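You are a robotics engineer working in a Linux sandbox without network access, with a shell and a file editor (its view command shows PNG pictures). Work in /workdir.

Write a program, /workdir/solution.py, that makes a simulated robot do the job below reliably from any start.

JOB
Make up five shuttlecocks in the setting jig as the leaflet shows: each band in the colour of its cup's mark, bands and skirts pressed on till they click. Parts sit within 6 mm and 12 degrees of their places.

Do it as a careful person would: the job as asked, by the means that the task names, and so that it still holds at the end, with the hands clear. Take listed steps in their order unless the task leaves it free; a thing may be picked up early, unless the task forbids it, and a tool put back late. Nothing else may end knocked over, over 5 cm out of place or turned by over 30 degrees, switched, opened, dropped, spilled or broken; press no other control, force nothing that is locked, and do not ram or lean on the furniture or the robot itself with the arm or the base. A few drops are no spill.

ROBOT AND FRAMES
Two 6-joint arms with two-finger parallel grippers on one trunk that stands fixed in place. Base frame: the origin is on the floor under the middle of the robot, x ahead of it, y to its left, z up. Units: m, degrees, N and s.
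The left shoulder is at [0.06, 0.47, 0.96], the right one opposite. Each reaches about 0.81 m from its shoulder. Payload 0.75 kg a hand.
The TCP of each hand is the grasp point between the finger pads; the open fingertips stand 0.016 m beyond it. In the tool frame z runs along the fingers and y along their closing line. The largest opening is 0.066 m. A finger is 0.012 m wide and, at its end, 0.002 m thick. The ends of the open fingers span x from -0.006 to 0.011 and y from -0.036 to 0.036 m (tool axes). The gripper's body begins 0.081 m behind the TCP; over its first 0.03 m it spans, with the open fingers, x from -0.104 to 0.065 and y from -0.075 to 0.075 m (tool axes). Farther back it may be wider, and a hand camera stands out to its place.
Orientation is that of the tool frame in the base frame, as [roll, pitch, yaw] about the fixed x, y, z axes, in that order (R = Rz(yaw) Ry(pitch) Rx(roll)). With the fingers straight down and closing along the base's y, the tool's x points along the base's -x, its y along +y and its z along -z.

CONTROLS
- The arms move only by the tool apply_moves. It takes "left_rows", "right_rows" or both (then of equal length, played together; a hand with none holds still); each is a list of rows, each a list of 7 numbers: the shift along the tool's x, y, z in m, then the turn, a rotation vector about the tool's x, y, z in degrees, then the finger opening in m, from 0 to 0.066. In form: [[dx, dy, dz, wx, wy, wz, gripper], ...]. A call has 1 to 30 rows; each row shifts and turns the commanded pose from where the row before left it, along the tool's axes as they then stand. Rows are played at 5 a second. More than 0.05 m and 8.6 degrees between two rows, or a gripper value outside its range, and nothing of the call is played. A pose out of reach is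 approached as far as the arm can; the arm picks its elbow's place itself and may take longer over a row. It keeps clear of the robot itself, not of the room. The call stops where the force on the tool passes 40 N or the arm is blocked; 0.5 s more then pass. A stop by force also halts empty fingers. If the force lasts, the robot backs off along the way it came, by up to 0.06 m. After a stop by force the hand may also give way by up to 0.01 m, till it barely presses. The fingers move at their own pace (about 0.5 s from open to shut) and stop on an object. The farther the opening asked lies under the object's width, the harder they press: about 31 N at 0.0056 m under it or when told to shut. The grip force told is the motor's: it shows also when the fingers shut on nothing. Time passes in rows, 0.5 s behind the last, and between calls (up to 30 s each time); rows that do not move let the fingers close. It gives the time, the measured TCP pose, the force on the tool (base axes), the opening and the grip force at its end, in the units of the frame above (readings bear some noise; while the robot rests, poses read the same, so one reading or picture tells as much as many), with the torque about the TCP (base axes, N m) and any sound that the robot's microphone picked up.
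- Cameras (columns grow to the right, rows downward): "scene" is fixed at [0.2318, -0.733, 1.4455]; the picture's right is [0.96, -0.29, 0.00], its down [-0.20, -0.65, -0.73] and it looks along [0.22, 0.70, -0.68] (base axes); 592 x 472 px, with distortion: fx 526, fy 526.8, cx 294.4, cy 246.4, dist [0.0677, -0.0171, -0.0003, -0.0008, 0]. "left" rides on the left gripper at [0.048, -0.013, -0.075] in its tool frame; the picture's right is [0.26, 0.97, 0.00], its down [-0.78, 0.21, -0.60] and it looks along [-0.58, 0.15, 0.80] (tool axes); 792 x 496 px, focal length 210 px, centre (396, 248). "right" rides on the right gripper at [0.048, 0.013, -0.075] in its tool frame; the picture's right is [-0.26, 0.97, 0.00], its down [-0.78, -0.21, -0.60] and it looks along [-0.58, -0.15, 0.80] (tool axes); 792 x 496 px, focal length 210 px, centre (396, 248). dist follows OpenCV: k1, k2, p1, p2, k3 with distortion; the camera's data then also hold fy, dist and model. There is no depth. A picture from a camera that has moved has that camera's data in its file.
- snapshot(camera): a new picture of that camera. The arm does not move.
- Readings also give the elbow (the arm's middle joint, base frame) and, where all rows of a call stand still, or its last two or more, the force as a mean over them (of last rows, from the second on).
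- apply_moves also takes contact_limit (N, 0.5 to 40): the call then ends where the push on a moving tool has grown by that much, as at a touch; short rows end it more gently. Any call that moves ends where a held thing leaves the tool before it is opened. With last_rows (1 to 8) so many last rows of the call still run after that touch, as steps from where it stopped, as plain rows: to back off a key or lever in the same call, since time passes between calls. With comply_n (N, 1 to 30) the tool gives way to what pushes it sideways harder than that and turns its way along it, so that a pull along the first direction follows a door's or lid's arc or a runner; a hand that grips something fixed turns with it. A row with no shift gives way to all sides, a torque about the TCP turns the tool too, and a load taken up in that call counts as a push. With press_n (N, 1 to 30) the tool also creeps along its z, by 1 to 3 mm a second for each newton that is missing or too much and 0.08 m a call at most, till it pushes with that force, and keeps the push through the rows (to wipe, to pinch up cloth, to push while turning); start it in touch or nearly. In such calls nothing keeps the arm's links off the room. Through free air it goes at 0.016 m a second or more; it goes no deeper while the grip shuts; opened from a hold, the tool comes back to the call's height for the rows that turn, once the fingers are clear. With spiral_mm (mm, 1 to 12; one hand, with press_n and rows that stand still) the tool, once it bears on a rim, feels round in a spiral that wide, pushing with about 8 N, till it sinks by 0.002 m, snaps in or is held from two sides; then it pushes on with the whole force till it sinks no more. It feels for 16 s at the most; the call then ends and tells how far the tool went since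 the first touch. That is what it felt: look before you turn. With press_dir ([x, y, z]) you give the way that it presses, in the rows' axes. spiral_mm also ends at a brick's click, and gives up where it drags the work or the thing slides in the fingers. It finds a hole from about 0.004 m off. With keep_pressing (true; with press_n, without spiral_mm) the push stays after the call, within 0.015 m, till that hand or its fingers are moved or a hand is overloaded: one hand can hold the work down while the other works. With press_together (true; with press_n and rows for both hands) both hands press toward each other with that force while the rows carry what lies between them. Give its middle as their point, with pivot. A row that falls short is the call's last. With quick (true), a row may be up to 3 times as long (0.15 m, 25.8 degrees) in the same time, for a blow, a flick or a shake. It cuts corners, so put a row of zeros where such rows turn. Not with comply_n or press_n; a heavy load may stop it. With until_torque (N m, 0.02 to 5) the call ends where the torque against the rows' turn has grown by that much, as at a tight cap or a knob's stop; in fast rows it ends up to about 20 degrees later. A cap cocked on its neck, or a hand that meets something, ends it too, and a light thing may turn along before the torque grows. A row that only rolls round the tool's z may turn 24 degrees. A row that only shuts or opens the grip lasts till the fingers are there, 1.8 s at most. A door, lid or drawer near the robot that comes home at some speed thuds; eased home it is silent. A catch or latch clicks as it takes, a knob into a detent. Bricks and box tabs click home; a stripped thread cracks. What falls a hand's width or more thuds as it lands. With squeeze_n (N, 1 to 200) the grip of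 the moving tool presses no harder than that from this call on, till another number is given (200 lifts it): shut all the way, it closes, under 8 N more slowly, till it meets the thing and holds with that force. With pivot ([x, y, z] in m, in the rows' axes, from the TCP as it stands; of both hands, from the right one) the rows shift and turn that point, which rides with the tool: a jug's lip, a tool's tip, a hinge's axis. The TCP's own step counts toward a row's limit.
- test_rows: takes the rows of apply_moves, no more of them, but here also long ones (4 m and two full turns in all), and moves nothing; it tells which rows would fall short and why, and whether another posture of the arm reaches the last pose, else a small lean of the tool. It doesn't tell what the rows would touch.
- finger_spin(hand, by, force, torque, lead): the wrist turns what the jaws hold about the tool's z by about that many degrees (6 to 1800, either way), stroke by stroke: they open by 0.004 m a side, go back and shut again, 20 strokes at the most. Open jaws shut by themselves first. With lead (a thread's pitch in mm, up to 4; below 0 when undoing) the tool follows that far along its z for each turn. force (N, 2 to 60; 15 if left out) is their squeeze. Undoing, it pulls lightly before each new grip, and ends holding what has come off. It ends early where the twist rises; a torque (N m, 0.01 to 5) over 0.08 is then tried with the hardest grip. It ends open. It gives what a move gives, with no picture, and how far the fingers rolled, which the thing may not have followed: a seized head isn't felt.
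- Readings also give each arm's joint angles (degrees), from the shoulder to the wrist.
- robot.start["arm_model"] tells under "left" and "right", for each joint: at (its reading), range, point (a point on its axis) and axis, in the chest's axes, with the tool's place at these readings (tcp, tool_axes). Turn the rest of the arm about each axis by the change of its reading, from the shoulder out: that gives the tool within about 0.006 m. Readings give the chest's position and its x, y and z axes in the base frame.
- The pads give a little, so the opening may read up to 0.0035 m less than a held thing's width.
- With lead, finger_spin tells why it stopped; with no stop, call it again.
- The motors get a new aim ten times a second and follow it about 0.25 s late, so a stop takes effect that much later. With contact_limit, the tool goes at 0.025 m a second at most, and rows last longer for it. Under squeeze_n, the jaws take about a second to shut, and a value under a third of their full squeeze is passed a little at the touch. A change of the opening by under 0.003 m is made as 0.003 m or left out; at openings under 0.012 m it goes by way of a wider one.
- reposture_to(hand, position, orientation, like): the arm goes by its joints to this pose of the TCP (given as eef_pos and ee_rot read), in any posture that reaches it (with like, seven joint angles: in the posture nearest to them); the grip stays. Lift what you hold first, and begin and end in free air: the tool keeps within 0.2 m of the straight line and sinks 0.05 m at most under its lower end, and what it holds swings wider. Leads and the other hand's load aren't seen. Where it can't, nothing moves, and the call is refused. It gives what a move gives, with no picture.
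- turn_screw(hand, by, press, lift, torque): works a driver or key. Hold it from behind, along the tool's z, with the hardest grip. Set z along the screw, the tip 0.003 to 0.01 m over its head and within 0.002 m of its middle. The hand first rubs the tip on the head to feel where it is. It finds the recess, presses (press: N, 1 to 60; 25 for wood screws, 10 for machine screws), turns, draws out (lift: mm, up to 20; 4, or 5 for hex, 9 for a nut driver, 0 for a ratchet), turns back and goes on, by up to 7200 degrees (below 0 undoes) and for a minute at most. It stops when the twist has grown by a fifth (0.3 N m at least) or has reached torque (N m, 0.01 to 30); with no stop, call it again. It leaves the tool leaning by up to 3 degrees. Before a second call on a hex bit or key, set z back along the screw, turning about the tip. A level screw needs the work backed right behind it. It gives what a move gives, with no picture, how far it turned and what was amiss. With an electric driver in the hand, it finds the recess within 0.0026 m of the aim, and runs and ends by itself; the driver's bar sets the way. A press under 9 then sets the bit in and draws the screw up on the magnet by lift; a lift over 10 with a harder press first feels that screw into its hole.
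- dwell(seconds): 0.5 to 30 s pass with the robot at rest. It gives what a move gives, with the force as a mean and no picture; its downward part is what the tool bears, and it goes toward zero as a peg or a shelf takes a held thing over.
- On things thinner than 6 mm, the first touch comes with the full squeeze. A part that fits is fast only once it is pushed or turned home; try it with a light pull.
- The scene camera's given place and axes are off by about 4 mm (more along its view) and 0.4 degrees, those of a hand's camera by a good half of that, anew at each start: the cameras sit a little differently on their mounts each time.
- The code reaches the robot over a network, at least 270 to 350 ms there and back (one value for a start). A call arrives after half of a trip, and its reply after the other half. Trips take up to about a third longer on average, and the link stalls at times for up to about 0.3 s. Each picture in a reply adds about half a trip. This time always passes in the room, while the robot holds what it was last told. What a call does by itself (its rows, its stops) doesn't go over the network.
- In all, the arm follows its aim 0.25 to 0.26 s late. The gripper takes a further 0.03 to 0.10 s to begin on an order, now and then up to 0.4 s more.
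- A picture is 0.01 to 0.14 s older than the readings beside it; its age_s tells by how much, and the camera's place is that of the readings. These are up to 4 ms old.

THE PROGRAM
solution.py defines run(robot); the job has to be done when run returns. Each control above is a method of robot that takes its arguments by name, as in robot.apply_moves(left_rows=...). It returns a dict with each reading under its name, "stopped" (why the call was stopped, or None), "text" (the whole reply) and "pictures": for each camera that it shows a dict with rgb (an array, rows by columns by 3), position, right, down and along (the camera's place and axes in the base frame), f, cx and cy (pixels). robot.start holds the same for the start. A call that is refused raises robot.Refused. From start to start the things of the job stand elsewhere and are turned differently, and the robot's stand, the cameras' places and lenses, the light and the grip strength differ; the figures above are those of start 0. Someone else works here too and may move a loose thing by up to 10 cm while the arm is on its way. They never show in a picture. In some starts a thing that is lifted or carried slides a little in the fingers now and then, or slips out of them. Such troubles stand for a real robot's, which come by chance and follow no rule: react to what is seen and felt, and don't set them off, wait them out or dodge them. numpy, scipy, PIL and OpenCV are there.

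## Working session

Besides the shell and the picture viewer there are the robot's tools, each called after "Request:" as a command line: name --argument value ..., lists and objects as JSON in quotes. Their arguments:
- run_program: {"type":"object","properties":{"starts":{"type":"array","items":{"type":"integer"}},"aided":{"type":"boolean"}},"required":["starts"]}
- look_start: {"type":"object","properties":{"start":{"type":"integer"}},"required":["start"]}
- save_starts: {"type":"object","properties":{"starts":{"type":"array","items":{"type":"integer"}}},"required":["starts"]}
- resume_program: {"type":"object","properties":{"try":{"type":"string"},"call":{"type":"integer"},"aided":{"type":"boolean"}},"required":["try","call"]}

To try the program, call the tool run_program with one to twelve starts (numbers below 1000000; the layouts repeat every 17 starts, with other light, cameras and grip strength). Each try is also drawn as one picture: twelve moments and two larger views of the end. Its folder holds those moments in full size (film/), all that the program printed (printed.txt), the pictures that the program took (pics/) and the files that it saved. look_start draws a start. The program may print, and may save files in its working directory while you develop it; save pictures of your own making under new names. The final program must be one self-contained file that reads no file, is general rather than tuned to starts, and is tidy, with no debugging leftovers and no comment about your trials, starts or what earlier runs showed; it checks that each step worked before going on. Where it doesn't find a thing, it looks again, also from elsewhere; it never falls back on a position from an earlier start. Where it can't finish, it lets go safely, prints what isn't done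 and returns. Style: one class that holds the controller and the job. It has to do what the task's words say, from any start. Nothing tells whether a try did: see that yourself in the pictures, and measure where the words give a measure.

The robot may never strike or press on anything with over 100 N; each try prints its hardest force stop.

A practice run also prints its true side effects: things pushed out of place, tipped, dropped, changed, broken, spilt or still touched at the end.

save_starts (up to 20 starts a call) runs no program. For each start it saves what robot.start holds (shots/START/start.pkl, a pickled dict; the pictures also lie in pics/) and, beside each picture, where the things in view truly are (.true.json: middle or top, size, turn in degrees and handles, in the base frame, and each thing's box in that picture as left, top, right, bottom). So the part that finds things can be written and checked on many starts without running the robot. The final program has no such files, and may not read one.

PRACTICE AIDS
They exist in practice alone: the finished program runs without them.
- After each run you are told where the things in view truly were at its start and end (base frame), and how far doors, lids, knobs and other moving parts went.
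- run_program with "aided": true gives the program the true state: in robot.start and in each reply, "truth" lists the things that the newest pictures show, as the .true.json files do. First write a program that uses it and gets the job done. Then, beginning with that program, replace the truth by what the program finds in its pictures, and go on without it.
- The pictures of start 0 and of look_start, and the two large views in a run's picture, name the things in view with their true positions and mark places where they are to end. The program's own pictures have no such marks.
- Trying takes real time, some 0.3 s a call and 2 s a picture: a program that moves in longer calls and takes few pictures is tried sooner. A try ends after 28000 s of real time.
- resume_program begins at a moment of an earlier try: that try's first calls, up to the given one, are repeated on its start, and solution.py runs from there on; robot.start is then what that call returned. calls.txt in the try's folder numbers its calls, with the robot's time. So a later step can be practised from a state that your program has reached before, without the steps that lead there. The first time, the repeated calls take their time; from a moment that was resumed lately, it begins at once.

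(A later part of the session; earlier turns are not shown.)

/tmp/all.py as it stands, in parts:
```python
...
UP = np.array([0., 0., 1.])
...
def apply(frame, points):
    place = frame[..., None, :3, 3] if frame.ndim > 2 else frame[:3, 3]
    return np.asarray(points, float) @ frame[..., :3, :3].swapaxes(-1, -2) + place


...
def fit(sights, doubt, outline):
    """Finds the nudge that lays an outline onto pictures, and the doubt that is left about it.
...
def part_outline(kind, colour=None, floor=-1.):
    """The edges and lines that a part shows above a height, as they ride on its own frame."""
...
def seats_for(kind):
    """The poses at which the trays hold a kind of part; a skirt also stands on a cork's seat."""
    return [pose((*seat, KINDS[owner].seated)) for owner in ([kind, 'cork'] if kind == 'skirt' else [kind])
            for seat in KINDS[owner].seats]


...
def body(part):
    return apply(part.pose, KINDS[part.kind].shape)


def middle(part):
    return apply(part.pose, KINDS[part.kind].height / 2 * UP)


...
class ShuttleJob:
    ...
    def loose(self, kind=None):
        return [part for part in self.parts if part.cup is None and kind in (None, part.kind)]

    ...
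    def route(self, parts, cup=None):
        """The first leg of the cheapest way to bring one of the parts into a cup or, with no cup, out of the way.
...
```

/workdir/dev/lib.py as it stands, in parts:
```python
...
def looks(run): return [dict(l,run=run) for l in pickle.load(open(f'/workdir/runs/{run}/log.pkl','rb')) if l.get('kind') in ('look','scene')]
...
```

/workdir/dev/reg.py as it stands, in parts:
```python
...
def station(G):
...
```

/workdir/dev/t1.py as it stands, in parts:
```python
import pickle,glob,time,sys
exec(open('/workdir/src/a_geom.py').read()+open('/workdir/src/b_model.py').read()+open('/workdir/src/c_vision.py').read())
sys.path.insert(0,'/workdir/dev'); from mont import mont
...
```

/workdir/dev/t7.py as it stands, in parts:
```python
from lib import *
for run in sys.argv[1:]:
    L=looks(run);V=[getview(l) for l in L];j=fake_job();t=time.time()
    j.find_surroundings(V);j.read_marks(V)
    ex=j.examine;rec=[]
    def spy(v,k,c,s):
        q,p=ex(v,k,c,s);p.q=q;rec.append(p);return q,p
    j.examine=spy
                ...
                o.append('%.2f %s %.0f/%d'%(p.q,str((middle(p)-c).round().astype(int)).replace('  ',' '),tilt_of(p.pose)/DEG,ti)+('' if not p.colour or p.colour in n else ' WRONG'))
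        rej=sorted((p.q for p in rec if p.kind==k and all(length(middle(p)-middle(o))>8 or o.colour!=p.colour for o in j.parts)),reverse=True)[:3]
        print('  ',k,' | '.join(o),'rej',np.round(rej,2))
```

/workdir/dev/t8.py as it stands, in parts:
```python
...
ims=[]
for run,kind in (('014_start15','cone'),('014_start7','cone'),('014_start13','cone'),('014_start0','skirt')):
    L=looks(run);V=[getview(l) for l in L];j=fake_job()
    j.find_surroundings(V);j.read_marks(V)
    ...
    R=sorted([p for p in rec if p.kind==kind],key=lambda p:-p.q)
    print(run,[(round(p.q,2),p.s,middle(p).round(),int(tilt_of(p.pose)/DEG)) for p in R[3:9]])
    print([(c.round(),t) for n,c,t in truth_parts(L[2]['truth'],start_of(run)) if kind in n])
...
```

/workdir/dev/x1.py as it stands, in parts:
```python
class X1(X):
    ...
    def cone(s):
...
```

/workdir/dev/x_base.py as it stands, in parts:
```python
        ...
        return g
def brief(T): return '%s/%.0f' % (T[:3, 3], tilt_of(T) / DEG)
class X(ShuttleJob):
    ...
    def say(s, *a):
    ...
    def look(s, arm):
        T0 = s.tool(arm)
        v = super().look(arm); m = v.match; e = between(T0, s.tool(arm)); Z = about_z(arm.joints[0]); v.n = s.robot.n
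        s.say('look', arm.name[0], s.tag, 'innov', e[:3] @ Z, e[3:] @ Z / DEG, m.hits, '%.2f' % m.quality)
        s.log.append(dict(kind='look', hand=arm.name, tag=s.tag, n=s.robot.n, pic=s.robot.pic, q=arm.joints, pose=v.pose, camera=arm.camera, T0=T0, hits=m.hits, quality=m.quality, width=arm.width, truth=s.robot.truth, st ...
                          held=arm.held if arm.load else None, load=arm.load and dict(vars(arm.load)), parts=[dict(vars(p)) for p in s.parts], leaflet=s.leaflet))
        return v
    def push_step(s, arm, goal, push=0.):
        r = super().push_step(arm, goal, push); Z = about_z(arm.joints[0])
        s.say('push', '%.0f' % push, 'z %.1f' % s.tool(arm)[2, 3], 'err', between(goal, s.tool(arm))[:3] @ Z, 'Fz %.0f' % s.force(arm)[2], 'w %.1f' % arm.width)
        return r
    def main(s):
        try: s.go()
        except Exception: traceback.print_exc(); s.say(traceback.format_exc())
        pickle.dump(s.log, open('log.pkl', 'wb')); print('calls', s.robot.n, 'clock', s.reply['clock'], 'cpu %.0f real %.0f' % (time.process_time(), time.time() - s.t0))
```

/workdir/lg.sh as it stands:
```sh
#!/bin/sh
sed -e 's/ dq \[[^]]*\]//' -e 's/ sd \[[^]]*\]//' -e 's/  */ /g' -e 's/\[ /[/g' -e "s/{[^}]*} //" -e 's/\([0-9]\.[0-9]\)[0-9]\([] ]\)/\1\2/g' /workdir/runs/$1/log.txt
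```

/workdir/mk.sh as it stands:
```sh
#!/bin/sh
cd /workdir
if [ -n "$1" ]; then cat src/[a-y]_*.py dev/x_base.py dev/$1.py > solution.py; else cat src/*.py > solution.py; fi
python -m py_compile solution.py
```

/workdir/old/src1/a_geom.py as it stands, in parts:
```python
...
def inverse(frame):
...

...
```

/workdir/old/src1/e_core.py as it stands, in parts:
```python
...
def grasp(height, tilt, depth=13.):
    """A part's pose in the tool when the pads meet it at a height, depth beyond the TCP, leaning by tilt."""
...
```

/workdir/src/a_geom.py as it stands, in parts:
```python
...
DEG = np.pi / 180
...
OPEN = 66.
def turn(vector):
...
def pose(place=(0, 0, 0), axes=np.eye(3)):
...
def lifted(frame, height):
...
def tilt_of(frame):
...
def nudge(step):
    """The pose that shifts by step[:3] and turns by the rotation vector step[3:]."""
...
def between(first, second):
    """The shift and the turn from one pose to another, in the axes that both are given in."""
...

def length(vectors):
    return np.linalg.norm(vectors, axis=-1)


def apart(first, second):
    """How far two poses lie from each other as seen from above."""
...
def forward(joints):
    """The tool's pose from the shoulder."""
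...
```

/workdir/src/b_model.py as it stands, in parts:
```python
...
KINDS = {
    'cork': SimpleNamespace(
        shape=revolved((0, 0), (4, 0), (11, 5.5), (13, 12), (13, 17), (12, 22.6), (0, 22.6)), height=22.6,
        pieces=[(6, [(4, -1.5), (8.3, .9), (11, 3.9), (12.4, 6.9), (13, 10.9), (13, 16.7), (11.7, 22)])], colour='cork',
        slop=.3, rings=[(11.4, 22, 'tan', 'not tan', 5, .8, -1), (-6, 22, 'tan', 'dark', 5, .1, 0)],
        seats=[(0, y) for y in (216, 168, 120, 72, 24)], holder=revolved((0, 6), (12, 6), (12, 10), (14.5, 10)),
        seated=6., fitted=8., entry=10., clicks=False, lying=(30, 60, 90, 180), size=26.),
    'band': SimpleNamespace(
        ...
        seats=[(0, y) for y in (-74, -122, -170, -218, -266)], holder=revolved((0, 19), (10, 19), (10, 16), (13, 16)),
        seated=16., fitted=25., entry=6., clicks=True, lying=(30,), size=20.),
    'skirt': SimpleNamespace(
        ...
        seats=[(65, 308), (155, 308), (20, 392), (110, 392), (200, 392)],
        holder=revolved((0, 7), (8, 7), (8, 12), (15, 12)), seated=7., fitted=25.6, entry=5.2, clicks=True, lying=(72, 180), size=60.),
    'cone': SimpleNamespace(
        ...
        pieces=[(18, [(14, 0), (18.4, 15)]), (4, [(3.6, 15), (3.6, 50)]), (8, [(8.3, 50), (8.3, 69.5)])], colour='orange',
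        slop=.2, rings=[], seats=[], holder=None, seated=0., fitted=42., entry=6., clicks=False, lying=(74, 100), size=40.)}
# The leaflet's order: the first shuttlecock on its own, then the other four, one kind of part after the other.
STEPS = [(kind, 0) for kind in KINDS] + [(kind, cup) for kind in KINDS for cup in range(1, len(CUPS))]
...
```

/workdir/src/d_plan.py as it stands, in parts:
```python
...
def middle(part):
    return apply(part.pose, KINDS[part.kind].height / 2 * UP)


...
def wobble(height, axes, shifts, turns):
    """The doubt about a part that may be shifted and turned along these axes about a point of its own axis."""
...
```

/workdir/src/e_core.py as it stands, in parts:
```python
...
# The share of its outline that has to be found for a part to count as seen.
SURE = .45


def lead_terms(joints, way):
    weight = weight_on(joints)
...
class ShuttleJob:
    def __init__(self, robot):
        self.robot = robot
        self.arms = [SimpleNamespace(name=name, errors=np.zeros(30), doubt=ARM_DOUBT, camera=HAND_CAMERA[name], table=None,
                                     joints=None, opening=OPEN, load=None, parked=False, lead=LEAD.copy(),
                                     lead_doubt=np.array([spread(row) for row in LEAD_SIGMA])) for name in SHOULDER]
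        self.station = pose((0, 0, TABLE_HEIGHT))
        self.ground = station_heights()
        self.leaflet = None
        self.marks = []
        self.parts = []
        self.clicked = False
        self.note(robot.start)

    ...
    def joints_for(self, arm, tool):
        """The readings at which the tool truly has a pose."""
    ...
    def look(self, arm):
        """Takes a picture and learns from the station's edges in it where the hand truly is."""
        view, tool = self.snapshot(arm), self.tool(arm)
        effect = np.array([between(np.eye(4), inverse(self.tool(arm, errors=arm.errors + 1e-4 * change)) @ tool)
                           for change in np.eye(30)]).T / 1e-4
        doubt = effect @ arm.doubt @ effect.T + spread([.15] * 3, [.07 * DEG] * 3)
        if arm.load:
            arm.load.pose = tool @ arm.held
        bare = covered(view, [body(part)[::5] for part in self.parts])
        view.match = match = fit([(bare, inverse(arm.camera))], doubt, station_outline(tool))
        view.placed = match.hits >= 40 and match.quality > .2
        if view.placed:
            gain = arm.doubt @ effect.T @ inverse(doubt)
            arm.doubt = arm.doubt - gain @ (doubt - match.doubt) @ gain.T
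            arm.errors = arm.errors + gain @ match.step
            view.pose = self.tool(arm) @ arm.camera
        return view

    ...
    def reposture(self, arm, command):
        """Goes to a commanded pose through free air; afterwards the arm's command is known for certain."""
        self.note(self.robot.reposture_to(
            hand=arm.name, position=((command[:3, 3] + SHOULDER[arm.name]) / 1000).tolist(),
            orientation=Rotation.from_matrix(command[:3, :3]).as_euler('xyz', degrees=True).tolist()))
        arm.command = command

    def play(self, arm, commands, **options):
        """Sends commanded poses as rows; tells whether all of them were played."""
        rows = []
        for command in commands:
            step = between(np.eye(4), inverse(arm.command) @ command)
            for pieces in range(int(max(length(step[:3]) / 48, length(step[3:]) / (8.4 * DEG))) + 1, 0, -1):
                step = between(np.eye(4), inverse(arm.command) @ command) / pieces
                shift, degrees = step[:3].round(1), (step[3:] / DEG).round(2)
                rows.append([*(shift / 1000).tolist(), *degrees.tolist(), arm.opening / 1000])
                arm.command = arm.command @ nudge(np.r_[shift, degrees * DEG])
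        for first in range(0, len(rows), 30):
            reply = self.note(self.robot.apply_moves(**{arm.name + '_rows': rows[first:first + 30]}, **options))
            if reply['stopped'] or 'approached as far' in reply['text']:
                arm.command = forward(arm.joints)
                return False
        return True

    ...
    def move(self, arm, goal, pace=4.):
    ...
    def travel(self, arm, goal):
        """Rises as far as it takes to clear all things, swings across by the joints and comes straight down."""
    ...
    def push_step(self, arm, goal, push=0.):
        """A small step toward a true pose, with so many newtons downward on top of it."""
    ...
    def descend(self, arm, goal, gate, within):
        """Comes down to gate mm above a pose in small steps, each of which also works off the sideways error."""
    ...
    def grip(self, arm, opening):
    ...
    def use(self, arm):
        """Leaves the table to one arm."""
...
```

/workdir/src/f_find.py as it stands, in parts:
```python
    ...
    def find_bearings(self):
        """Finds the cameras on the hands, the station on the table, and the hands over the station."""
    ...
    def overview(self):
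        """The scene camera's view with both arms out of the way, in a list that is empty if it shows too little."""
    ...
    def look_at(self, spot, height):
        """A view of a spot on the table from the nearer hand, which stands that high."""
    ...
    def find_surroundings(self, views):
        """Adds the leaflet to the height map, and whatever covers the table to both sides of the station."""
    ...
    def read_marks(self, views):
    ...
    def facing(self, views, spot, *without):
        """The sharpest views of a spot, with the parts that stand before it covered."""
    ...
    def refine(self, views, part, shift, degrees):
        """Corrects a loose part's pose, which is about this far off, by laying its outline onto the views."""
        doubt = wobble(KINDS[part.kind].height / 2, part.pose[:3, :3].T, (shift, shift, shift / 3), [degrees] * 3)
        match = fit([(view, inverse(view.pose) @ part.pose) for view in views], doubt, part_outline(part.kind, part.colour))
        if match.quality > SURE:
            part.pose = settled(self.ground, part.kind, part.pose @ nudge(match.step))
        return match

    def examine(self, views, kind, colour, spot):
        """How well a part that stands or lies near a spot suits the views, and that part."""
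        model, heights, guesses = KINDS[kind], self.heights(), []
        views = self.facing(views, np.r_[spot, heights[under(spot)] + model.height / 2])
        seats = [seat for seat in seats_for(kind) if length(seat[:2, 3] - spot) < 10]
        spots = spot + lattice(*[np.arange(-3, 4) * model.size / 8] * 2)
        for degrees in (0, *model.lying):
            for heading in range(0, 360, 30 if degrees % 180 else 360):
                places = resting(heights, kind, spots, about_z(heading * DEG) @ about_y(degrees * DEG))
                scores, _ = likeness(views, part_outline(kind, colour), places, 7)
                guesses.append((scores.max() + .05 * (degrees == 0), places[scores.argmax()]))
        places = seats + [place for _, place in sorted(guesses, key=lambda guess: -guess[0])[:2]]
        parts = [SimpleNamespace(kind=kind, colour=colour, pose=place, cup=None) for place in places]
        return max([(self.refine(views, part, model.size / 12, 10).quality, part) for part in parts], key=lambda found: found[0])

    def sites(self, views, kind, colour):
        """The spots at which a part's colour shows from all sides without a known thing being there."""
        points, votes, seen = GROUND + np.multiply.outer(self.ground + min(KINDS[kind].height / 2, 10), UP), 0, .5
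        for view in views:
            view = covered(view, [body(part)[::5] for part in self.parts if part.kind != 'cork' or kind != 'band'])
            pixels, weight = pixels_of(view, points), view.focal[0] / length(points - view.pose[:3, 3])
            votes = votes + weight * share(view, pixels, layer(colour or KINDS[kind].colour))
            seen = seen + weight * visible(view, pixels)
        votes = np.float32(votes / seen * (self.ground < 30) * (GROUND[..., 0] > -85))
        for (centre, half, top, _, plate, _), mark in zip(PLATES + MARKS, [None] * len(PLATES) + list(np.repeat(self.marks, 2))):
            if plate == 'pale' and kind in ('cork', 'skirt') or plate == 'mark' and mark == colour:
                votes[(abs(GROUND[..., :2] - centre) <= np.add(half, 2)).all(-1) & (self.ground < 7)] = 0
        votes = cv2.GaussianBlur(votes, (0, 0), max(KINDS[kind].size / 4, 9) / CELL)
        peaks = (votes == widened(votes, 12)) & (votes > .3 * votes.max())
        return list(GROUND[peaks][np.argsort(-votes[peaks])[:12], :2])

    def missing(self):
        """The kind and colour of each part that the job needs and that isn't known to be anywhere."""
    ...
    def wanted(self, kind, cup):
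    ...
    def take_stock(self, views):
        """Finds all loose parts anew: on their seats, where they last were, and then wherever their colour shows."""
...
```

View /workdir/pics/a.png

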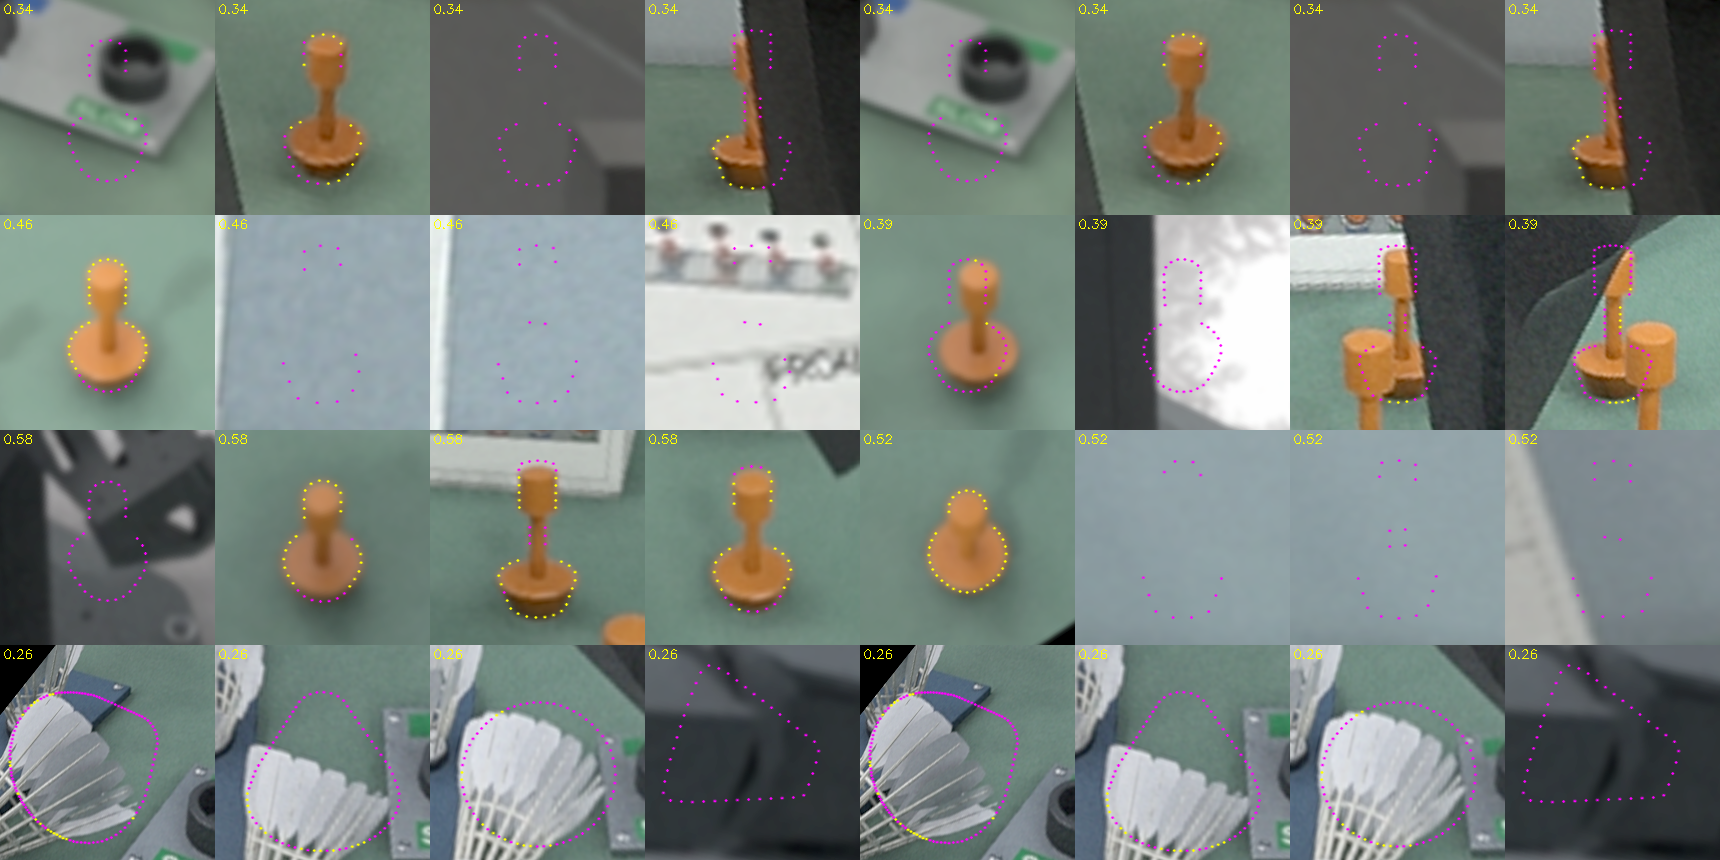

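```bash
cd /workdir && export OMP_NUM_THREADS=1 && python - <<'E'
import re
p='src/b_model.py';s=open(p).read()
for a,b in (("size=26.)","size=26., bulk=12.)"),("size=20.)","size=20., bulk=3.)"),("size=60.)","size=60., bulk=52.)"),("size=40.)","size=40., bulk=12.)")): s=s.replace(a,b)
open(p,'w').write(s)
p='src/d_plan.py';s=open(p).read()
s=s.replace(".height / 2 * UP",".bulk * UP");open(p,'w').write(s)
p='src/f_find.py';s=open(p).read()
s=s.replace("wobble(KINDS[part.kind].height / 2,","wobble(KINDS[part.kind].bulk,")
s=s.replace("min(KINDS[kind].height / 2, 10)","min(KINDS[kind].bulk, 25)")
s=s.replace('''        return max([(self.refine(views, part, model.size / 12, 10).quality, part) for part in parts], key=lambda found: found[0])
''','''        matches = [self.refine(views, part, model.size / 12, 10) for part in parts]
        best = np.argmax([match.quality * match.hits for match in matches])
        return matches[best].quality, parts[best]
''')
open(p,'w').write(s)
p='dev/lib.py';s=open(p).read()
s+='''
def centre(p): return apply(p.pose,KINDS[p.kind].height/2*UP)
def surveyed(run):
    L=looks(run); return L[[l['kind'] for l in L].index('look'):]
'''
open(p,'w').write(s)
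E
cd dev; sed -i 's/L=looks(run)/L=surveyed(run)/; s/middle(p)/centre(p)/g; s/middle(o)/centre(o)/g' t7.py t8.py
sed -i "s/o.append('%.2f %s %.0f\/%d'%(p.q,str((centre(p)-c).round().astype(int)).replace('  ',' '),tilt_of(p.pose)\/DEG,ti)+.*/o.append('%.2f'%p.q+(' %s %.0f\/%d'%((centre(p)-c).round().astype(int),tilt_of(p.pose)\/DEG,ti) if 1.3<length(centre(p)-c)<40 or tilt_of(p.pose)>0 or ti else ''))/" t7.py
(python t7.py 014_start{0,2,7} > /tmp/o1 2>&1 & python t7.py 014_start{8,13,15} > /tmp/o2 2>&1; wait); cat /tmp/o1 /tmp/o2
```

```text
014_start0 ['green', 'blue', 'red', 'blue', 'green'] 12s missing {}
   cork 0.97 | 0.96 | 0.96 | 0.94 | 0.87 rej []
   band 0.95 | 0.95 | 0.76 | 0.84 | 0.81 rej [0.07 0.   0.  ]
   skirt 0.72 | 0.65 | 0.65 | 0.62 | 0.49 [ 1 -1 -1] 71/72 rej [0.28 0.21 0.14]
   cone 0.84 | 0.80 | 0.76 | 0.73 | 0.72 rej [0.22 0.12 0.11]
014_start2 ['green', 'blue', 'red', 'blue', 'green'] 10s missing {}
   cork 0.98 | 0.97 | 0.95 | 0.91 | 0.87 rej []
   band 0.80 | 0.73 | 0.69 | 0.83 | 0.70 [-1  1  5] 32/0 rej [0.02 0.   0.  ]
   skirt 0.69 | 0.66 | 0.66 | 0.66 | 0.57 rej []
   cone 0.86 | 0.80 | 0.78 | 0.69 | 0.56 rej [0.1 0.1]
014_start7 ['green', 'blue', 'red', 'blue', 'green'] 10s missing {}
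   cork 0.98 | 0.97 | 0.97 | 0.94 | 0.78 [ 0 -1 -1] 61/59 rej []
   band 0.89 | 0.90 | 0.83 | 0.88 | 0.87 rej [0.07 0.   0.  ]
   skirt 0.73 | 0.72 | 0.70 | 0.66 | 0.63 rej []
   cone 0.80 | 0.74 | 0.69 | 0.68 | 0.66 rej [0.32 0.23 0.15]
014_start8 ['green', 'blue', 'red', 'blue', 'green'] 11s missing {}
   cork 0.98 | 0.97 | 0.95 [-1 -1 -1] 0/0 | 0.94 | 0.92 rej []
   band 0.90 | 0.80 | 0.80 | 0.89 | 0.76 rej [0.01 0.   0.  ]
   skirt 0.74 | 0.68 | 0.68 | 0.67 | 0.65 rej []
   cone 0.86 | 0.84 | 0.84 | 0.79 | 0.71 rej [0.25 0.21 0.13]
014_start13 ['green', 'blue', 'red', 'blue', 'green'] 10s missing {}
   cork 0.97 [ 0  0 -2] 0/0 | 0.97 | 0.93 | 0.93 | 0.89 rej []
   band 0.91 | 0.94 | 0.87 | 0.87 | 0.85 rej [0.15 0.   0.  ]
   skirt 0.73 | 0.71 | 0.71 | 0.65 | 0.62 rej []
   cone 0.87 | 0.82 | 0.80 | 0.78 | 0.74 rej [0.2  0.17 0.11]
014_start15 ['green', 'blue', 'red', 'blue', 'green'] 10s missing {}
   cork 0.99 | 0.97 | 0.94 | 0.93 | 0.86 rej []
   band 0.82 | 0.82 | 0.77 | 0.88 | 0.64 rej [0.04 0.   0.  ]
   skirt 0.72 | 0.70 | 0.70 | 0.68 | 0.67 rej []
   cone 0.82 | 0.78 | 0.68 | 0.61 | 0.47 rej [0.21 0.09 0.06]
```

```bash
cd /workdir && export OMP_NUM_THREADS=1 && python - <<'E'
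p='src/b_model.py';s=open(p).read()
s=s.replace("(12, 6), (12, 10), (14.5, 10))","(12, 6), (12, 11), (14.5, 11))")
open(p,'w').write(s)
p='src/f_find.py';s=open(p).read()
s=s.replace("best = np.argmax([match.quality * match.hits for match in matches])","best = np.argmax([match.quality * match.hits * (1.3 if number < len(seats) else 1) for number, match in enumerate(matches)])")
s+='''
    def survey(self, views):
        """Looks over the whole table, and once more from nearer by where a missing part's colour shows."""
        first, views = self.leaflet is None, views + self.overview()
        if first:
            self.find_surroundings(views)
        views += [self.look_at(spot, height) for *spot, height in SURVEY]
        if first:
            self.find_surroundings(views)
            self.read_marks(views)
        self.take_stock(views)
        if self.missing():
            spots = [spot for wanted in self.missing() for spot in self.sites(views, *wanted)[:3]]
            views += [self.look_at(spot, 150) for spot in sorted(spots, key=lambda spot: spot[1])]
            self.take_stock(views)
'''
open(p,'w').write(s)
p='src/e_core.py';s=open(p).read()
s=s.replace("SURE = .45","""SURE = .4
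# The spots that a survey looks at, and the hand's height for each.
SURVEY = [(120, 370, 190), (150, 170, 240), (0, 185, 130), (0, 75, 130), (0, -105, 120), (0, -230, 120), (170, -70, 240),
          (230, -330, 240), (20, -380, 200)]""")
s=s.replace("load=None, parked=False,","load=None, parked=False, adrift=False,")
s=s.replace("        arm.command = command\n","        arm.command, arm.adrift = command, False\n")
s=s.replace("                arm.command = forward(arm.joints)\n","                arm.command, arm.adrift = forward(arm.joints), True\n")
open(p,'w').write(s)
E
cat > src/h_work.py <<'E'

    # ------------------------------------------------------------ picking up, putting down and pressing

    def undisturbed(self, arm, view):
        """Whether the loose cones round the hand still stand where they are believed to."""
        near = [cone for cone in self.loose('cone') if cone is not arm.load and apart(cone.pose, self.tool(arm)) < 170]
        matches = [self.refine(self.facing([view], middle(cone), cone), cone, 2, 2) for cone in near]
        return not any(match.shown > 30 and match.quality < SURE / 2 for match in matches)

    def rise(self, arm, height):
        """Lifts the hand straight up, and makes sure of its command if a move has been cut short."""
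        done = self.move(arm, lifted(self.tool(arm), height + 30 * arm.adrift), 4)
        if arm.adrift:
            self.reposture(arm, forward(arm.joints))
        return done

    def holds(self, arm):
        return arm.width > 8

    def pick(self, arm, part, grasp, tool):
        """Takes a part up; on the way down it checks twice that the part is still there."""
        self.use(arm)
        arm.opening = grasp.opening
        tips = apply(tool, grasp.hand)[:, 2].min()
        gate = max(body(part)[:, 2].max() - tips, 4) + 4
        for step, height in ((self.travel, max(88 - tips, gate + 12)), (self.move, gate)):
            if not step(arm, lifted(tool, height)):
                return False
            view, before = self.look(arm), part.pose
            if self.refine(self.facing([view], middle(part), part), part, 2, 3).quality < SURE * .75:
                return False
            if not self.undisturbed(arm, view):
                return False
            tool = carried_along(tool, before, part.pose)
        if not (self.move(arm, lifted(tool, 2.5), 2) and self.descend(arm, tool, .2, .7) and self.grip(arm, 0)):
            return False
        if not -6 < arm.width - grasp.width < 3:
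            return False
        arm.load, arm.held, arm.grasp = part, inverse(self.tool(arm)) @ part.pose, grasp
        arm.held[1, 3] -= apply(arm.held, grasp.height * UP)[1]
        return self.rise(arm, 10) and self.holds(arm)

    def check_load(self, arm, view):
        """Measures how the part sits in the fingers, and takes that over if it has slid."""
        part = arm.load
        doubt = wobble(arm.grasp.height, arm.held[:3, :3].T, (3, .3, 3), (1, 6, 1))
        match = fit([(view, inverse(arm.camera) @ arm.held)], doubt, part_outline(part.kind, part.colour))
        return match

    def press(self, arm, goal, most):
        """Feeds the tool down to a pose, pushing harder wherever it sticks; tells how far above that pose it ends."""
        push, above = 0, self.tool(arm)[2, 3] - goal[2, 3]
        while push <= (most if above < 3 else min(most, 9)) and above > -4 and not self.clicked:
            if not self.push_step(arm, lifted(goal, above - 1.4), push):
                return above
            before, above = above, self.tool(arm)[2, 3] - goal[2, 3]
            push += 3 * (above > before - .7)
        self.push_step(arm, self.tool(arm))
        return above

    def put(self, arm, place, cup):
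        """Sets the held part down at a pose; in a cup, bands and skirts are pressed till they click."""
        part, model = arm.load, KINDS[arm.load.kind]
        clicks, self.clicked = model.clicks and cup is not None, False
        if not self.travel(arm, lifted(place, model.entry + 14) @ inverse(arm.held)):
            return False
        for offset in NUDGES:
            self.check_load(arm, self.look(arm))
            goal = pose((*offset, 0)) @ place @ inverse(arm.held)
            self.move(arm, lifted(goal, model.entry + 4), 3)
            self.descend(arm, goal, model.entry + 1, .6)
            above = self.press(arm, goal, 30 if clicks else 3)
            home = self.clicked if clicks else above < 3
            if home:
                break
            self.rise(arm, model.entry + 8 - above)
        self.release(arm)
        part.pose, part.cup = place, cup if home else None
        self.look(arm)
        return home

    def release(self, arm):
        """Opens the fingers and lifts them off whatever is between them."""
        if arm.opening < 8:
            self.grip(arm, min(arm.width + 12, OPEN))
        arm.load = None
        self.rise(arm, 20)

    # ------------------------------------------------------------ the job

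    def to_do(self):
        return [(kind, cup) for kind, cup in STEPS if not any((part.kind, part.cup) == (kind, cup) for part in self.parts)]

    def next_leg(self, kind, cup):
        parts = [part for part in self.loose() if (part.kind, part.colour) == self.wanted(kind, cup)]
        return parts and self.route(parts, cup)

    def work(self):
        self.survey(self.find_bearings())
        for _ in range(60):
            if not self.to_do():
                break
            leg = self.next_leg(*self.to_do()[0])
            if not leg:
                break
            if not (self.pick(leg.arm, leg.part, leg.grasp, leg.tool) and self.put(leg.arm, leg.place, leg.cup)):
                self.release(leg.arm)
                self.survey([])
        self.overview()
E
python - <<'E'
p='/workdir/src/a_geom.py';s=open(p).read()
s=s.replace('''def length(vectors):''','''def carried_along(frame, before, after):
    """Moves a frame as a round thing has moved from one pose to another, leaving out any spin about its axis."""
    return pose(after[:3, 3], turn(np.cross(before[:3, 2], after[:3, 2]))) @ pose(-before[:3, 3]) @ frame


def length(vectors):''')
open(p,'w').write(s)
p='/workdir/dev/x_base.py';s=open(p).read()
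s=s.replace('''    def main(s):''','''    def true_of(s, part):
        if not hasattr(s, 'org'): s.org = np.r_[np.round((s.station[:2, 3] - (35, 0)) / 50) * 50 + (35, 0), 740]
        c = apply(part.pose, KINDS[part.kind].height / 2 * UP)
        T = [(np.array(t['centre']) * 1000 - s.org - c, t.get('tilt', 0)) for t in s.robot.truth or [] if part.kind in t['name'] and 'centre' in t]
        if not T: return ''
        d, t = min(T, key=lambda x: length(x[0])); return 'true %s/%d' % (d, t)
    def survey(s, views):
        s.tag = 'survey'; s.say('SURVEY'); s.quiet = True
        super().survey(views); s.quiet = False
        s.say('STOCK', 'missing', dict(s.missing()), [(p.kind, brief(p.pose), s.true_of(p)) for p in s.loose() if not any(np.allclose(p.pose, q) for q in seats_for(p.kind))])
    def refine(s, views, part, *a):
        b = part.pose; m = super().refine(views, part, *a)
        if not s.quiet and m.shown: s.say('refine', part.kind, brief(b), 'step', m.step[:3], m.step[3:5] / DEG, 'q %.2f/%d' % (m.quality, m.shown), s.true_of(part))
        return m
    def pick(s, arm, part, grasp, tool):
        s.tag = part.kind + ' pick'; s.say('PICK', arm.name, part.kind, part.colour or '', brief(part.pose), 'grasp %.0f' % (180 - tilt_of(grasp.held) / DEG), 'q', (s.joints_for(arm, tool) / DEG).round())
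        r = super().pick(arm, part, grasp, tool)
        if not r: s.say('PICK FAILED')
        return r
    def check_load(s, arm, view):
        h = arm.held; before = s.true_of(SimpleNamespace(kind=arm.load.kind, pose=s.tool(arm) @ h)); r = super().check_load(arm, view); m = LAST[0]
        s.say('LOAD', apply(nudge(m.step), arm.grasp.height * UP) - arm.grasp.height * UP, m.step[3:5] / DEG, 'q %.2f' % m.quality, 'w %.1f' % arm.width, before, '' if arm.held is h else 'SLID ' + s.true_of(SimpleNamespace(kind=arm.load.kind, pose=s.tool(arm) @ arm.held)))
        return r
    def press(s, arm, goal, *a):
        s.most = 0; e = between(goal, s.tool(arm))[:2]; r = super().press(arm, goal, *a); s.say('PRESS from', e, 'above %.1f' % r, 'push', s.most, 'click', s.clicked, 'w %.1f' % arm.width); return r
    def put(s, arm, place, cup):
        part = arm.load; s.tag = part.kind + ' put'; s.say('PUT', cup, brief(place), 'q', (s.joints_for(arm, place @ inverse(arm.held)) / DEG).round())
        r = super().put(arm, place, cup); s.say('PUT', 'ok' if r else 'FAILED', s.true_of(part)); return r
    def main(s):''')
s=s.replace("        r = super().push_step(arm, goal, push);","        s.most = max(getattr(s, 'most', 0), push); r = super().push_step(arm, goal, push);")
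s=s.replace("def brief(T)","LAST = [None]; _fit = fit\ndef fit(*a):\n    LAST[0] = _fit(*a); return LAST[0]\ndef brief(T)").replace("m = v.match;","m = LAST[0];")
open(p,'w').write(s)
p='/workdir/src/e_core.py';s=open(p).read()
s=s.replace("view.match = match = fit","match = fit");open(p,'w').write(s)
E
cat > dev/x6.py <<'E'
class X1(X):
    def go(s): s.work()
def run(robot): X1(robot).main()
E
./mk.sh x6
```

```text
(no output)
```

Request:
run_program --starts '[1]' --aided true

```text
start 1: the program ran to its end; ended at 111 s after 45 calls; force stops 0; side effects: batch cork is still touched; picture: runs/015_start1/film.png
truly, at the start (base frame, m): blank cork middle [0.335, 0.166, 0.757], turned -90.0 degrees; setting cone middle [0.592, -0.209, 0.775], turned -96.0 degrees; blank cork middle [0.335, 0.118, 0.757], turned -90.0 degrees; setting cone middle [0.392, -0.291, 0.775], turned -61.0 degrees; blank cork middle [0.335, 0.07, 0.757], turned -90.0 degrees; setting cone middle [0.563, -0.405, 0.775], turned 138.0 degrees; blank cork middle [0.335, 0.022, 0.757], turned -90.0 degrees; setting cone middle [0.585, -0.108, 0.775], turned 31.0 degrees; blank cork middle [0.335, -0.026, 0.757], turned -90.0 degrees; setting cone middle [0.622, -0.308, 0.775], turned -14.0 degrees; green speed band middle [0.335, -0.22, 0.759], turned 90.0 degrees; glued skirt middle [0.4, 0.258, 0.781], turned 90.0 degrees; blue speed band middle [0.335, -0.124, 0.759], turned 90.0 degrees; glued skirt middle [0.49, 0.258, 0.781], turned 90.0 degrees; red speed band middle [0.335, -0.316, 0.759], turned 90.0 degrees; glued skirt middle [0.355, 0.342, 0.781], turned 90.0 degrees
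truly, at the end (base frame, m): blank cork middle [0.466, 0.136, 0.785], turned -126.0 degrees; setting cone middle [0.592, -0.209, 0.775], turned -96.0 degrees; blank cork middle [0.335, 0.118, 0.757], turned -90.0 degrees; setting cone middle [0.392, -0.291, 0.775], turned -61.0 degrees; blank cork middle [0.335, 0.07, 0.757], turned -90.0 degrees; setting cone middle [0.563, -0.405, 0.775], turned 138.0 degrees; blank cork middle [0.335, 0.022, 0.757], turned -90.0 degrees; setting cone middle [0.585, -0.108, 0.775], turned 31.0 degrees; blank cork middle [0.335, -0.026, 0.757], turned -90.0 degrees; setting cone middle [0.622, -0.308, 0.775], turned -14.0 degrees; green speed band middle [0.335, -0.22, 0.759], turned 90.0 degrees; glued skirt middle [0.4, 0.258, 0.781], turned 90.0 degrees; blue speed band middle [0.335, -0.124, 0.759], turned 90.0 degrees; glued skirt middle [0.49, 0.258, 0.781], turned 90.0 degrees; red speed band middle [0.335, -0.316, 0.759], turned 90.0 degrees; glued skirt middle [0.355, 0.342, 0.781], turned 90.0 degrees
Traceback (most recent call last):
  File "solution.py", line 1324, in main
    try: s.go()
         ~~~~^^
  File "solution.py", line 1328, in go
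    def go(s): s.work()
               ~~~~~~^^
  File "solution.py", line 1238, in work
    if not (self.pick(leg.arm, leg.part, leg.grasp, leg.tool) and self.put(leg.arm, leg.place, leg.cup)):
                                                                  ~~~~~~~~^^^^^^^^^^^^^^^^^^^^^^^^^^^^^
  File "solution.py", line 1322, in put
    r = super().put(arm, place, cup); s.say('PUT', 'ok' if r else 'FAILED', s.true_of(part)); return r
  File "solution.py", line 1199, in put
    for offset in NUDGES:
                  ^^^^^^
NameError: name 'NUDGES' is not defined
calls 45 clock 110.9 cpu 13 real 91
```

```bash
cd /workdir && sed -i 's/^SURE = .4$/SURE = .4\n# Where a part is tried, one after the other, until it goes in.\nNUDGES = [(0, 0), (0, 0), (1, 0), (-1, 0), (0, 1), (0, -1)]/' src/e_core.py && ./mk.sh x6 && ./lg.sh 015_start1 | grep -A30 STOCK | cut -c1-250 | head -24
```

```text
[34] STOCK missing [('cone', '[287.4 -258. 0. ]/0', 'true [-0.4 0. 0.2]/0'), ('cone', '[227.5 -355.2 0. ]/0', 'true [0.5 0.2 0.2]/0'), ('cone', '[257. -159. 0.]/0', 'true [0. -0. 0.2]/0'), ('cone', '[57.4 -241.5 0. ]/0', 'true [-0.4 0.5 0.2]/0'), ('c
[34] PICK left cork [0. 216. 6.]/0 grasp 0 q [-48. 41. 94. 1. 45. -3.]
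[35] go r at [47.2 -348.8 230.3] err [-0.4 -0.1 -1.1] top 231 w 66.0
[37] go l at [3.5 213.3 104.1] err [1.6 0.8 0.1] top 230 w 38.1
[38] look l cork pick innov [-0.1 -0.1 0. ] [-0. -0. -0.] 206 0.76
[38] refine cork [0. 216. 6.]/0 step [-0.6 0.8 -0.1] [2.6 1.4] q 0.96/129 true [0. 0. -0.3]/0
[39] go l at [0.5 214.7 47.9] err [-1.5 -0.5 -0.7] top 104 w 38.1
[40] look l cork pick innov [0.1 -0.1 -0.3] [-0. 0. -0.1] 171 0.67
[40] refine cork [0. 216. 6.]/0 step [-0.7 0.5 0.8] [0. 0.3] q 0.94/181 true [0. 0. -0.3]/0
[41] go l at [1.6 213.3 42.2] err [0.3 -0.6 0.2] top 48 w 38.1
[42] push 0 z 40.1 err [-0.2 -0.4 0.4] Fz 4 w 38.1
[43] grip l 0 w 22.6 33.5 at [1.5 213.9 39.7]
[44] go l at [1.8 213.5 47.2] err [0.5 0. -2.5] top 50 w 22.6
[44] PUT 0 [130. 188. 8.]/0 q [-40. 58. 59. 1. 63. 42.]
[45] go l at [130.8 183.9 67.4] err [1.3 -0.9 1.6] top 73 w 22.6
[45] Traceback (most recent call last):
 File "solution.py", line 1324, in main
 try: s.go()
 ~~~~^^
 File "solution.py", line 1328, in go
 def go(s): s.work()
 ~~~~~~^^
 File "solution.py", line 1238, in work
 if not (self.pick(leg.arm, leg.part, leg.grasp, leg.tool) and self.put(leg.arm, leg.place, leg.cup)):
```

Request:
run_program --starts '[1]' --aided true

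```text
start 1: the program ran to its end; ended at 567 s after 239 calls; force stops 0; side effects: none; picture: runs/016_start1/film.png
truly, at the start (base frame, m): blank cork middle [0.335, 0.166, 0.757], turned -90.0 degrees; setting cone middle [0.592, -0.209, 0.775], turned -96.0 degrees; blank cork middle [0.335, 0.118, 0.757], turned -90.0 degrees; setting cone middle [0.392, -0.291, 0.775], turned -61.0 degrees; blank cork middle [0.335, 0.07, 0.757], turned -90.0 degrees; setting cone middle [0.563, -0.405, 0.775], turned 138.0 degrees; blank cork middle [0.335, 0.022, 0.757], turned -90.0 degrees; setting cone middle [0.585, -0.108, 0.775], turned 31.0 degrees; blank cork middle [0.335, -0.026, 0.757], turned -90.0 degrees; setting cone middle [0.622, -0.308, 0.775], turned -14.0 degrees; green speed band middle [0.335, -0.22, 0.759], turned 90.0 degrees; glued skirt middle [0.4, 0.258, 0.781], turned 90.0 degrees; blue speed band middle [0.335, -0.124, 0.759], turned 90.0 degrees; glued skirt middle [0.49, 0.258, 0.781], turned 90.0 degrees; red speed band middle [0.335, -0.316, 0.759], turned 90.0 degrees; glued skirt middle [0.355, 0.342, 0.781], turned 90.0 degrees
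truly, at the end (base frame, m): blank cork middle [0.465, 0.138, 0.76], turned -125.0 degrees; setting cone middle [0.592, -0.209, 0.775], turned -96.0 degrees; blank cork middle [0.335, 0.118, 0.757], turned -90.0 degrees; setting cone middle [0.392, -0.291, 0.775], turned -61.0 degrees; blank cork middle [0.335, 0.07, 0.757], turned -90.0 degrees; setting cone middle [0.563, -0.405, 0.775], turned 138.0 degrees; blank cork middle [0.335, 0.022, 0.757], turned -90.0 degrees; setting cone middle [0.585, -0.108, 0.775], turned 31.0 degrees; blank cork middle [0.335, -0.026, 0.757], turned -90.0 degrees; setting cone middle [0.622, -0.308, 0.775], turned -14.0 degrees; green speed band middle [0.335, -0.22, 0.759], turned 90.0 degrees; glued skirt middle [0.4, 0.258, 0.781], turned 90.0 degrees; blue speed band middle [0.335, -0.124, 0.759], turned 90.0 degrees; glued skirt middle [0.49, 0.258, 0.781], turned 90.0 degrees; red speed band middle [0.335, -0.316, 0.759], turned 90.0 degrees; glued skirt middle [0.355, 0.342, 0.781], turned 90.0 degrees
calls 239 clock 566.5 cpu 26 real 621
```

```bash
cd /workdir && ./lg.sh 016_start1 | sed -n '/PUT 0/,$p' | grep -v 'look . survey' | cut -c1-170 | head -75
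```

```text
[46] PUT 0 [130. 188. 8.]/0 q [-40. 58. 59. 1. 63. 42.]
[47] go l at [129.9 185.8 67.5] err [-0.6 0.1 1.3] top 73 w 22.6
[48] look l cork put innov [-0.1 0.1 0.2] [0. -0.2 -0. ] 231 0.75
[48] LOAD [-0.1 -0.2 -0.4] [0.8 0.4] q 0.8 w 22.6 true [0.3 -0.6 0.1]/0 
[49] go l at [131.3 185.1 57.8] err [0.9 0.5 1.7] top 68 w 22.6
[50] push 0 z 56.1 err [0.7 0.2 0.8] Fz 2 w 22.6
[51] push 0 z 53.6 err [-0.3 0.3 -0. ] Fz 2 w 22.6
[52] push 0 z 52.1 err [-0.3 0.2 -0.1] Fz 3 w 22.6
[53] push 0 z 51.7 err [0.1 0.4 1. ] Fz 3 w 22.6
[54] push 3 z 48.7 err [-0.6 0.3 -1.6] Fz 4 w 22.6
[55] push 3 z 44.0 err [-0.5 0.3 -3.3] Fz 4 w 22.6
[56] push 3 z 41.7 err [-0.3 0.3 -0.9] Fz 9 w 22.6
[57] push 3 z 41.6 err [-0.4 0.3 1.3] Fz 7 w 22.6
[58] push 0 z 41.7 err [-0.2 -0.1 0.1] Fz -1 w 22.6
[58] PRESS from [-0.1 0.4] above -0.5 push 3 click False w 22.6
[59] grip l 35 w 34.4 0.0 at [130. 185.7 41.7]
[60] go l at [130.1 185.5 61.3] err [0.2 -0. -0.4] top 62 w 34.4
[61] look l cork put innov [-0. 0.3 -0.1] [0.1 -0. -0. ] 217 0.67
[61] PUT ok true [0. 0. 0.7]/0
[61] PICK right band green [0. -122. 16.]/0 grasp 8 q [47. 39. 101. -2. 36. 0.]
[62] go l at [47.2 452. 230.5] err [-0.8 0.1 0.7] top 230 w 34.4
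[64] go r at [1.2 -121.3 104.7] err [-0.2 -0.5 -0.3] top 229 w 38.1
[65] look r band pick innov [-0.1 0.4 -0. ] [0.1 0.1 0. ] 209 0.74
[65] refine band [0. -122. 16.]/0 step [0.2 -0.3 -0.6] [-0.3 0.3] q 0.92/56 true [0. -48. 0.1]/0
[65] refine cone [57.3 -241.4 0. ]/0 step [-0.7 0.5 0.9] [-1.4 -1.6] q 0.66/152 true [0.7 -0.4 0.2]/0
[66] go r at [1.4 -121.1 41.8] err [0. -0.4 -0.9] top 105 w 38.1
[67] look r band pick innov [-0.4 0.4 0.2] [0. 0. 0.] 159 0.61
[67] refine band [0. -122. 16.]/0 step [0.1 -0.6 0.4] [0.8 -3.4] q 0.78/72 true [0. -48. 0.1]/0
[67] refine cone [56.3 -240.6 0. ]/0 step [-0.5 0.3 1.2] [-0.3 0.4] q 0.55/154 true [1.1 -0.8 0.2]/0
[68] go r at [0.6 -120.7 36.5] err [-0.2 0.4 0.9] top 42 w 38.1
[69] push 0 z 33.9 err [1. -0.2 -0.1] Fz 2 w 38.1
[70] push 0 z 33.8 err [0.3 -0.3 0.6] Fz -1 w 38.1
[71] grip r 0 w 25.7 33.6 at [1.6 -120.9 33.8]
[72] go r at [0.5 -121.3 42.3] err [-1.1 0.5 -1.5] top 44 w 25.7
[72] PUT None [57. 75. -0.]/0 q [55. 74. 34. 2. 68. -29.]
[73] go r at [57. 75.2 35. ] err [-1.7 -0.5 -2.8] top 59 w 25.7
[74] look r band put innov [-1.1 0.2 -1. ] [-0.2 -0. 0. ] 223 0.73
[74] LOAD [-0.3 -0.3 -0.9] [2.3 -1.8] q 0.7 w 25.7 true [-56. -146.4 -0. ]/0 
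[75] go r at [57.4 76.5 27. ] err [-0.2 -0.4 -0.8] top 34 w 25.7
[76] push 0 z 24.4 err [0.2 -0.3 -0.4] Fz 2 w 25.7
[77] push 0 z 24.9 err [0.1 0.1 1.9] Fz 1 w 25.7
[78] push 3 z 21.8 err [-1.6 -0.1 -1.7] Fz -4 w 25.7
[79] push 3 z 17.6 err [-0.1 -0.3 -2.7] Fz 5 w 25.7
[80] push 3 z 17.6 err [1.3 -0.1 1.4] Fz 6 w 25.7
[81] push 0 z 17.4 err [0.2 0. -0.2] Fz -2 w 25.7
[81] PRESS from [0.3 -0. ] above -0.2 push 3 click False w 25.7
[82] grip r 38 w 37.5 0.1 at [58.2 78.1 17.5]
[83] go r at [58.5 78.7 38.3] err [0.7 0.1 0.9] top 37 w 37.5
[84] look r band put innov [0.2 -0.3 0.3] [-0.1 -0.1 -0. ] 251 0.76
[84] PUT ok true [-57. -149. 16.2]/0
[84] PICK left band green [57. 75. -0.]/0 grasp 0 q [-53. 68. 46. 1. 67. -20.]
[85] go r at [48.5 -350.2 232.2] err [0.3 -1.2 0.6] top 232 w 37.5
[87] go l at [59.4 74.3 102.3] err [-0.6 0.8 -1.7] top 228 w 38.4
[88] look l band pick innov [0.4 -0.4 0.3] [-0. 0.1 0. ] 397 0.82
[88] refine band [57. 75. -0.]/0 step [1.9 0. 0. ] [0.2 0.7] q 0.75/51 true [-58.5 -150.1 16.1]/0
[89] go l at [60.1 75.9 24.2] err [-1.5 0.2 -1.5] top 103 w 38.4
[90] look l band pick innov [-0.3 -0.2 -0.3] [-0.1 -0. -0. ] 316 0.78
[90] refine band [58.5 76.1 0. ]/0 step [0.1 -0.1 0.4] [0.4 -2.3] q 0.88/72 true [-58.5 -150. 16.1]/0
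[91] go l at [62.2 72.5 18.4] err [2.4 0. -0.5] top 24 w 38.4
[92] push 0 z 15.9 err [-0.4 -0.4 -0.7] Fz -7 w 38.4
[93] grip l 0 w 25.7 33.0 at [60.1 75. 16. ]
[94] go l at [58.7 76.6 22.6] err [-2.1 -0.2 -3.4] top 26 w 25.7
[94] PUT 0 [130. 188. 25.]/0 q [-40. 59. 59. 1. 63. 30.]
[95] go l at [130.9 186.1 62.1] err [0.4 -0.1 1.1] top 61 w 25.7
[96] look l band put innov [0.2 0.3 0.2] [0.1 -0.1 -0. ] 196 0.70
[96] LOAD [-0.7 0.5 0.4] [-0.5 0. ] q 0.6 w 25.7 true [-130.7 -262. -30.2]/0 
[97] go l at [127.1 188.8 47.4] err [-4.2 -0.2 -3.6] top 62 w 25.7
[98] push 0 z 47.5 err [0.4 0. 0.4] Fz 3 w 25.7
[99] push 0 z 46.5 err [0.4 -0.2 0.4] Fz -6 w 25.7
[100] push 0 z 44.6 err [-0.1 -0. -0.5] Fz -1 w 25.7
[101] push 0 z 42.6 err [0.3 -0.4 -0.6] Fz 2 w 25.7
[102] push 0 z 42.1 err [0.2 -0.2 0.9] Fz 8 w 25.7
[103] push 3 z 42.2 err [-0.1 -0.1 1.5] Fz 6 w 25.7
[104] push 6 z 42.1 err [-0.1 -0.2 1.3] Fz 10 w 25.7
[105] TEXT None ['heard: snap']
```

```bash
cd /workdir && ./lg.sh 016_start1 | sed -n '/^\[105\]/,$p' | grep -v 'look . survey' | grep -v ' go \| push \| look ' | cut -c1-250 | head -75;  ./lg.sh 016_start1 | grep PRESS
```

```text
[105] TEXT None ['heard: snap']
[107] grip l 38 w 37.8 0.1 at [130.4 186. 41.2]
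[109] PUT ok true [-130. -262. -8.9]/0
[109] PICK left skirt [110. 392. 7.]/0 grasp 0 q [-18. 36. 94. 0. 51. 3.]
[111] refine skirt [110. 392. 7.]/0 step [-0.2 0.4 -0.6] [1.2 1.9] q 0.60/257 true [-90. 0. 0.5]/0
[113] refine skirt [110. 392. 7.]/0 step [-0.1 0.3 -0.6] [1.1 1.9] q 0.61/262 true [-90. 0. 0.5]/0
[116] grip l 0 w 58.9 33.1 at [112.3 391. 77.7]
[117] PUT 0 [130. 188. 25.6]/0 q [-39. 54. 57. 0. 70. 18.]
[119] LOAD [-0.3 0.1 3.7] [-0.3 0.4] q 0.5 w 58.9 true [24.3 118.8 -35.8]/0 
[140] LOAD [-0.5 0.3 7.2] [-0.4 -0. ] q 0.4 w 58.3 true [24.3 120.9 -32.4]/0 
[153] LOAD [-0.5 0.3 7.2] [-0.4 -0.2] q 0.4 w 58.3 true [24.6 119.8 -30.9]/0 
[169] LOAD [-0.3 0.3 7.1] [-0.4 -0. ] q 0.4 w 58.3 true [24.9 120. -30.6]/0 
[181] LOAD [-0.4 0.3 7.1] [-0.5 -0.1] q 0.5 w 58.3 true [24.9 119.2 -31.9]/0 
[197] LOAD [-0.5 0.3 7.2] [-0.5 -0.2] q 0.4 w 58.3 true [23.5 120.7 -33.7]/0 
[210] grip l 66 w 66.0 0.1 at [130.3 185.9 109.9]
[212] PUT FAILED true [25. 120. -18.1]/0
[213] SURVEY
[236] STOCK missing [('cone', '[227.8 -355.2 0. ]/0', 'true [0.2 0.2 0.2]/0'), ('cone', '[287.3 -258.1 0. ]/0', 'true [-0.3 0.1 0.2]/0'), ('cone', '[256.6 -159.2 0. ]/0', 'true [0.4 0.2 0.2]/0'), ('cone', '[57.4 -241.5 0. ]/0', 'true [-0.4 0.5 0.2]/0
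[58] PRESS from [-0.1 0.4] above -0.5 push 3 click False w 22.6
[81] PRESS from [0.3 -0. ] above -0.2 push 3 click False w 25.7
[106] PRESS from [0.3 -0.2] above -0.2 push 9 click True w 25.7
[138] PRESS from [0.7 0.5] above -6.5 push 18 click False w 58.3
[151] PRESS from [0.3 -0.1] above -5.3 push 3 click False w 58.3
[167] PRESS from [0.5 0.4] above -5.9 push 3 click False w 58.3
[179] PRESS from [0.4 -0. ] above -6.0 push 6 click False w 58.3
[195] PRESS from [1. -0.4] above -4.9 push 3 click False w 58.3
[208] PRESS from [-0.2 -0.1] above -5.9 push 3 click False w 58.3
```

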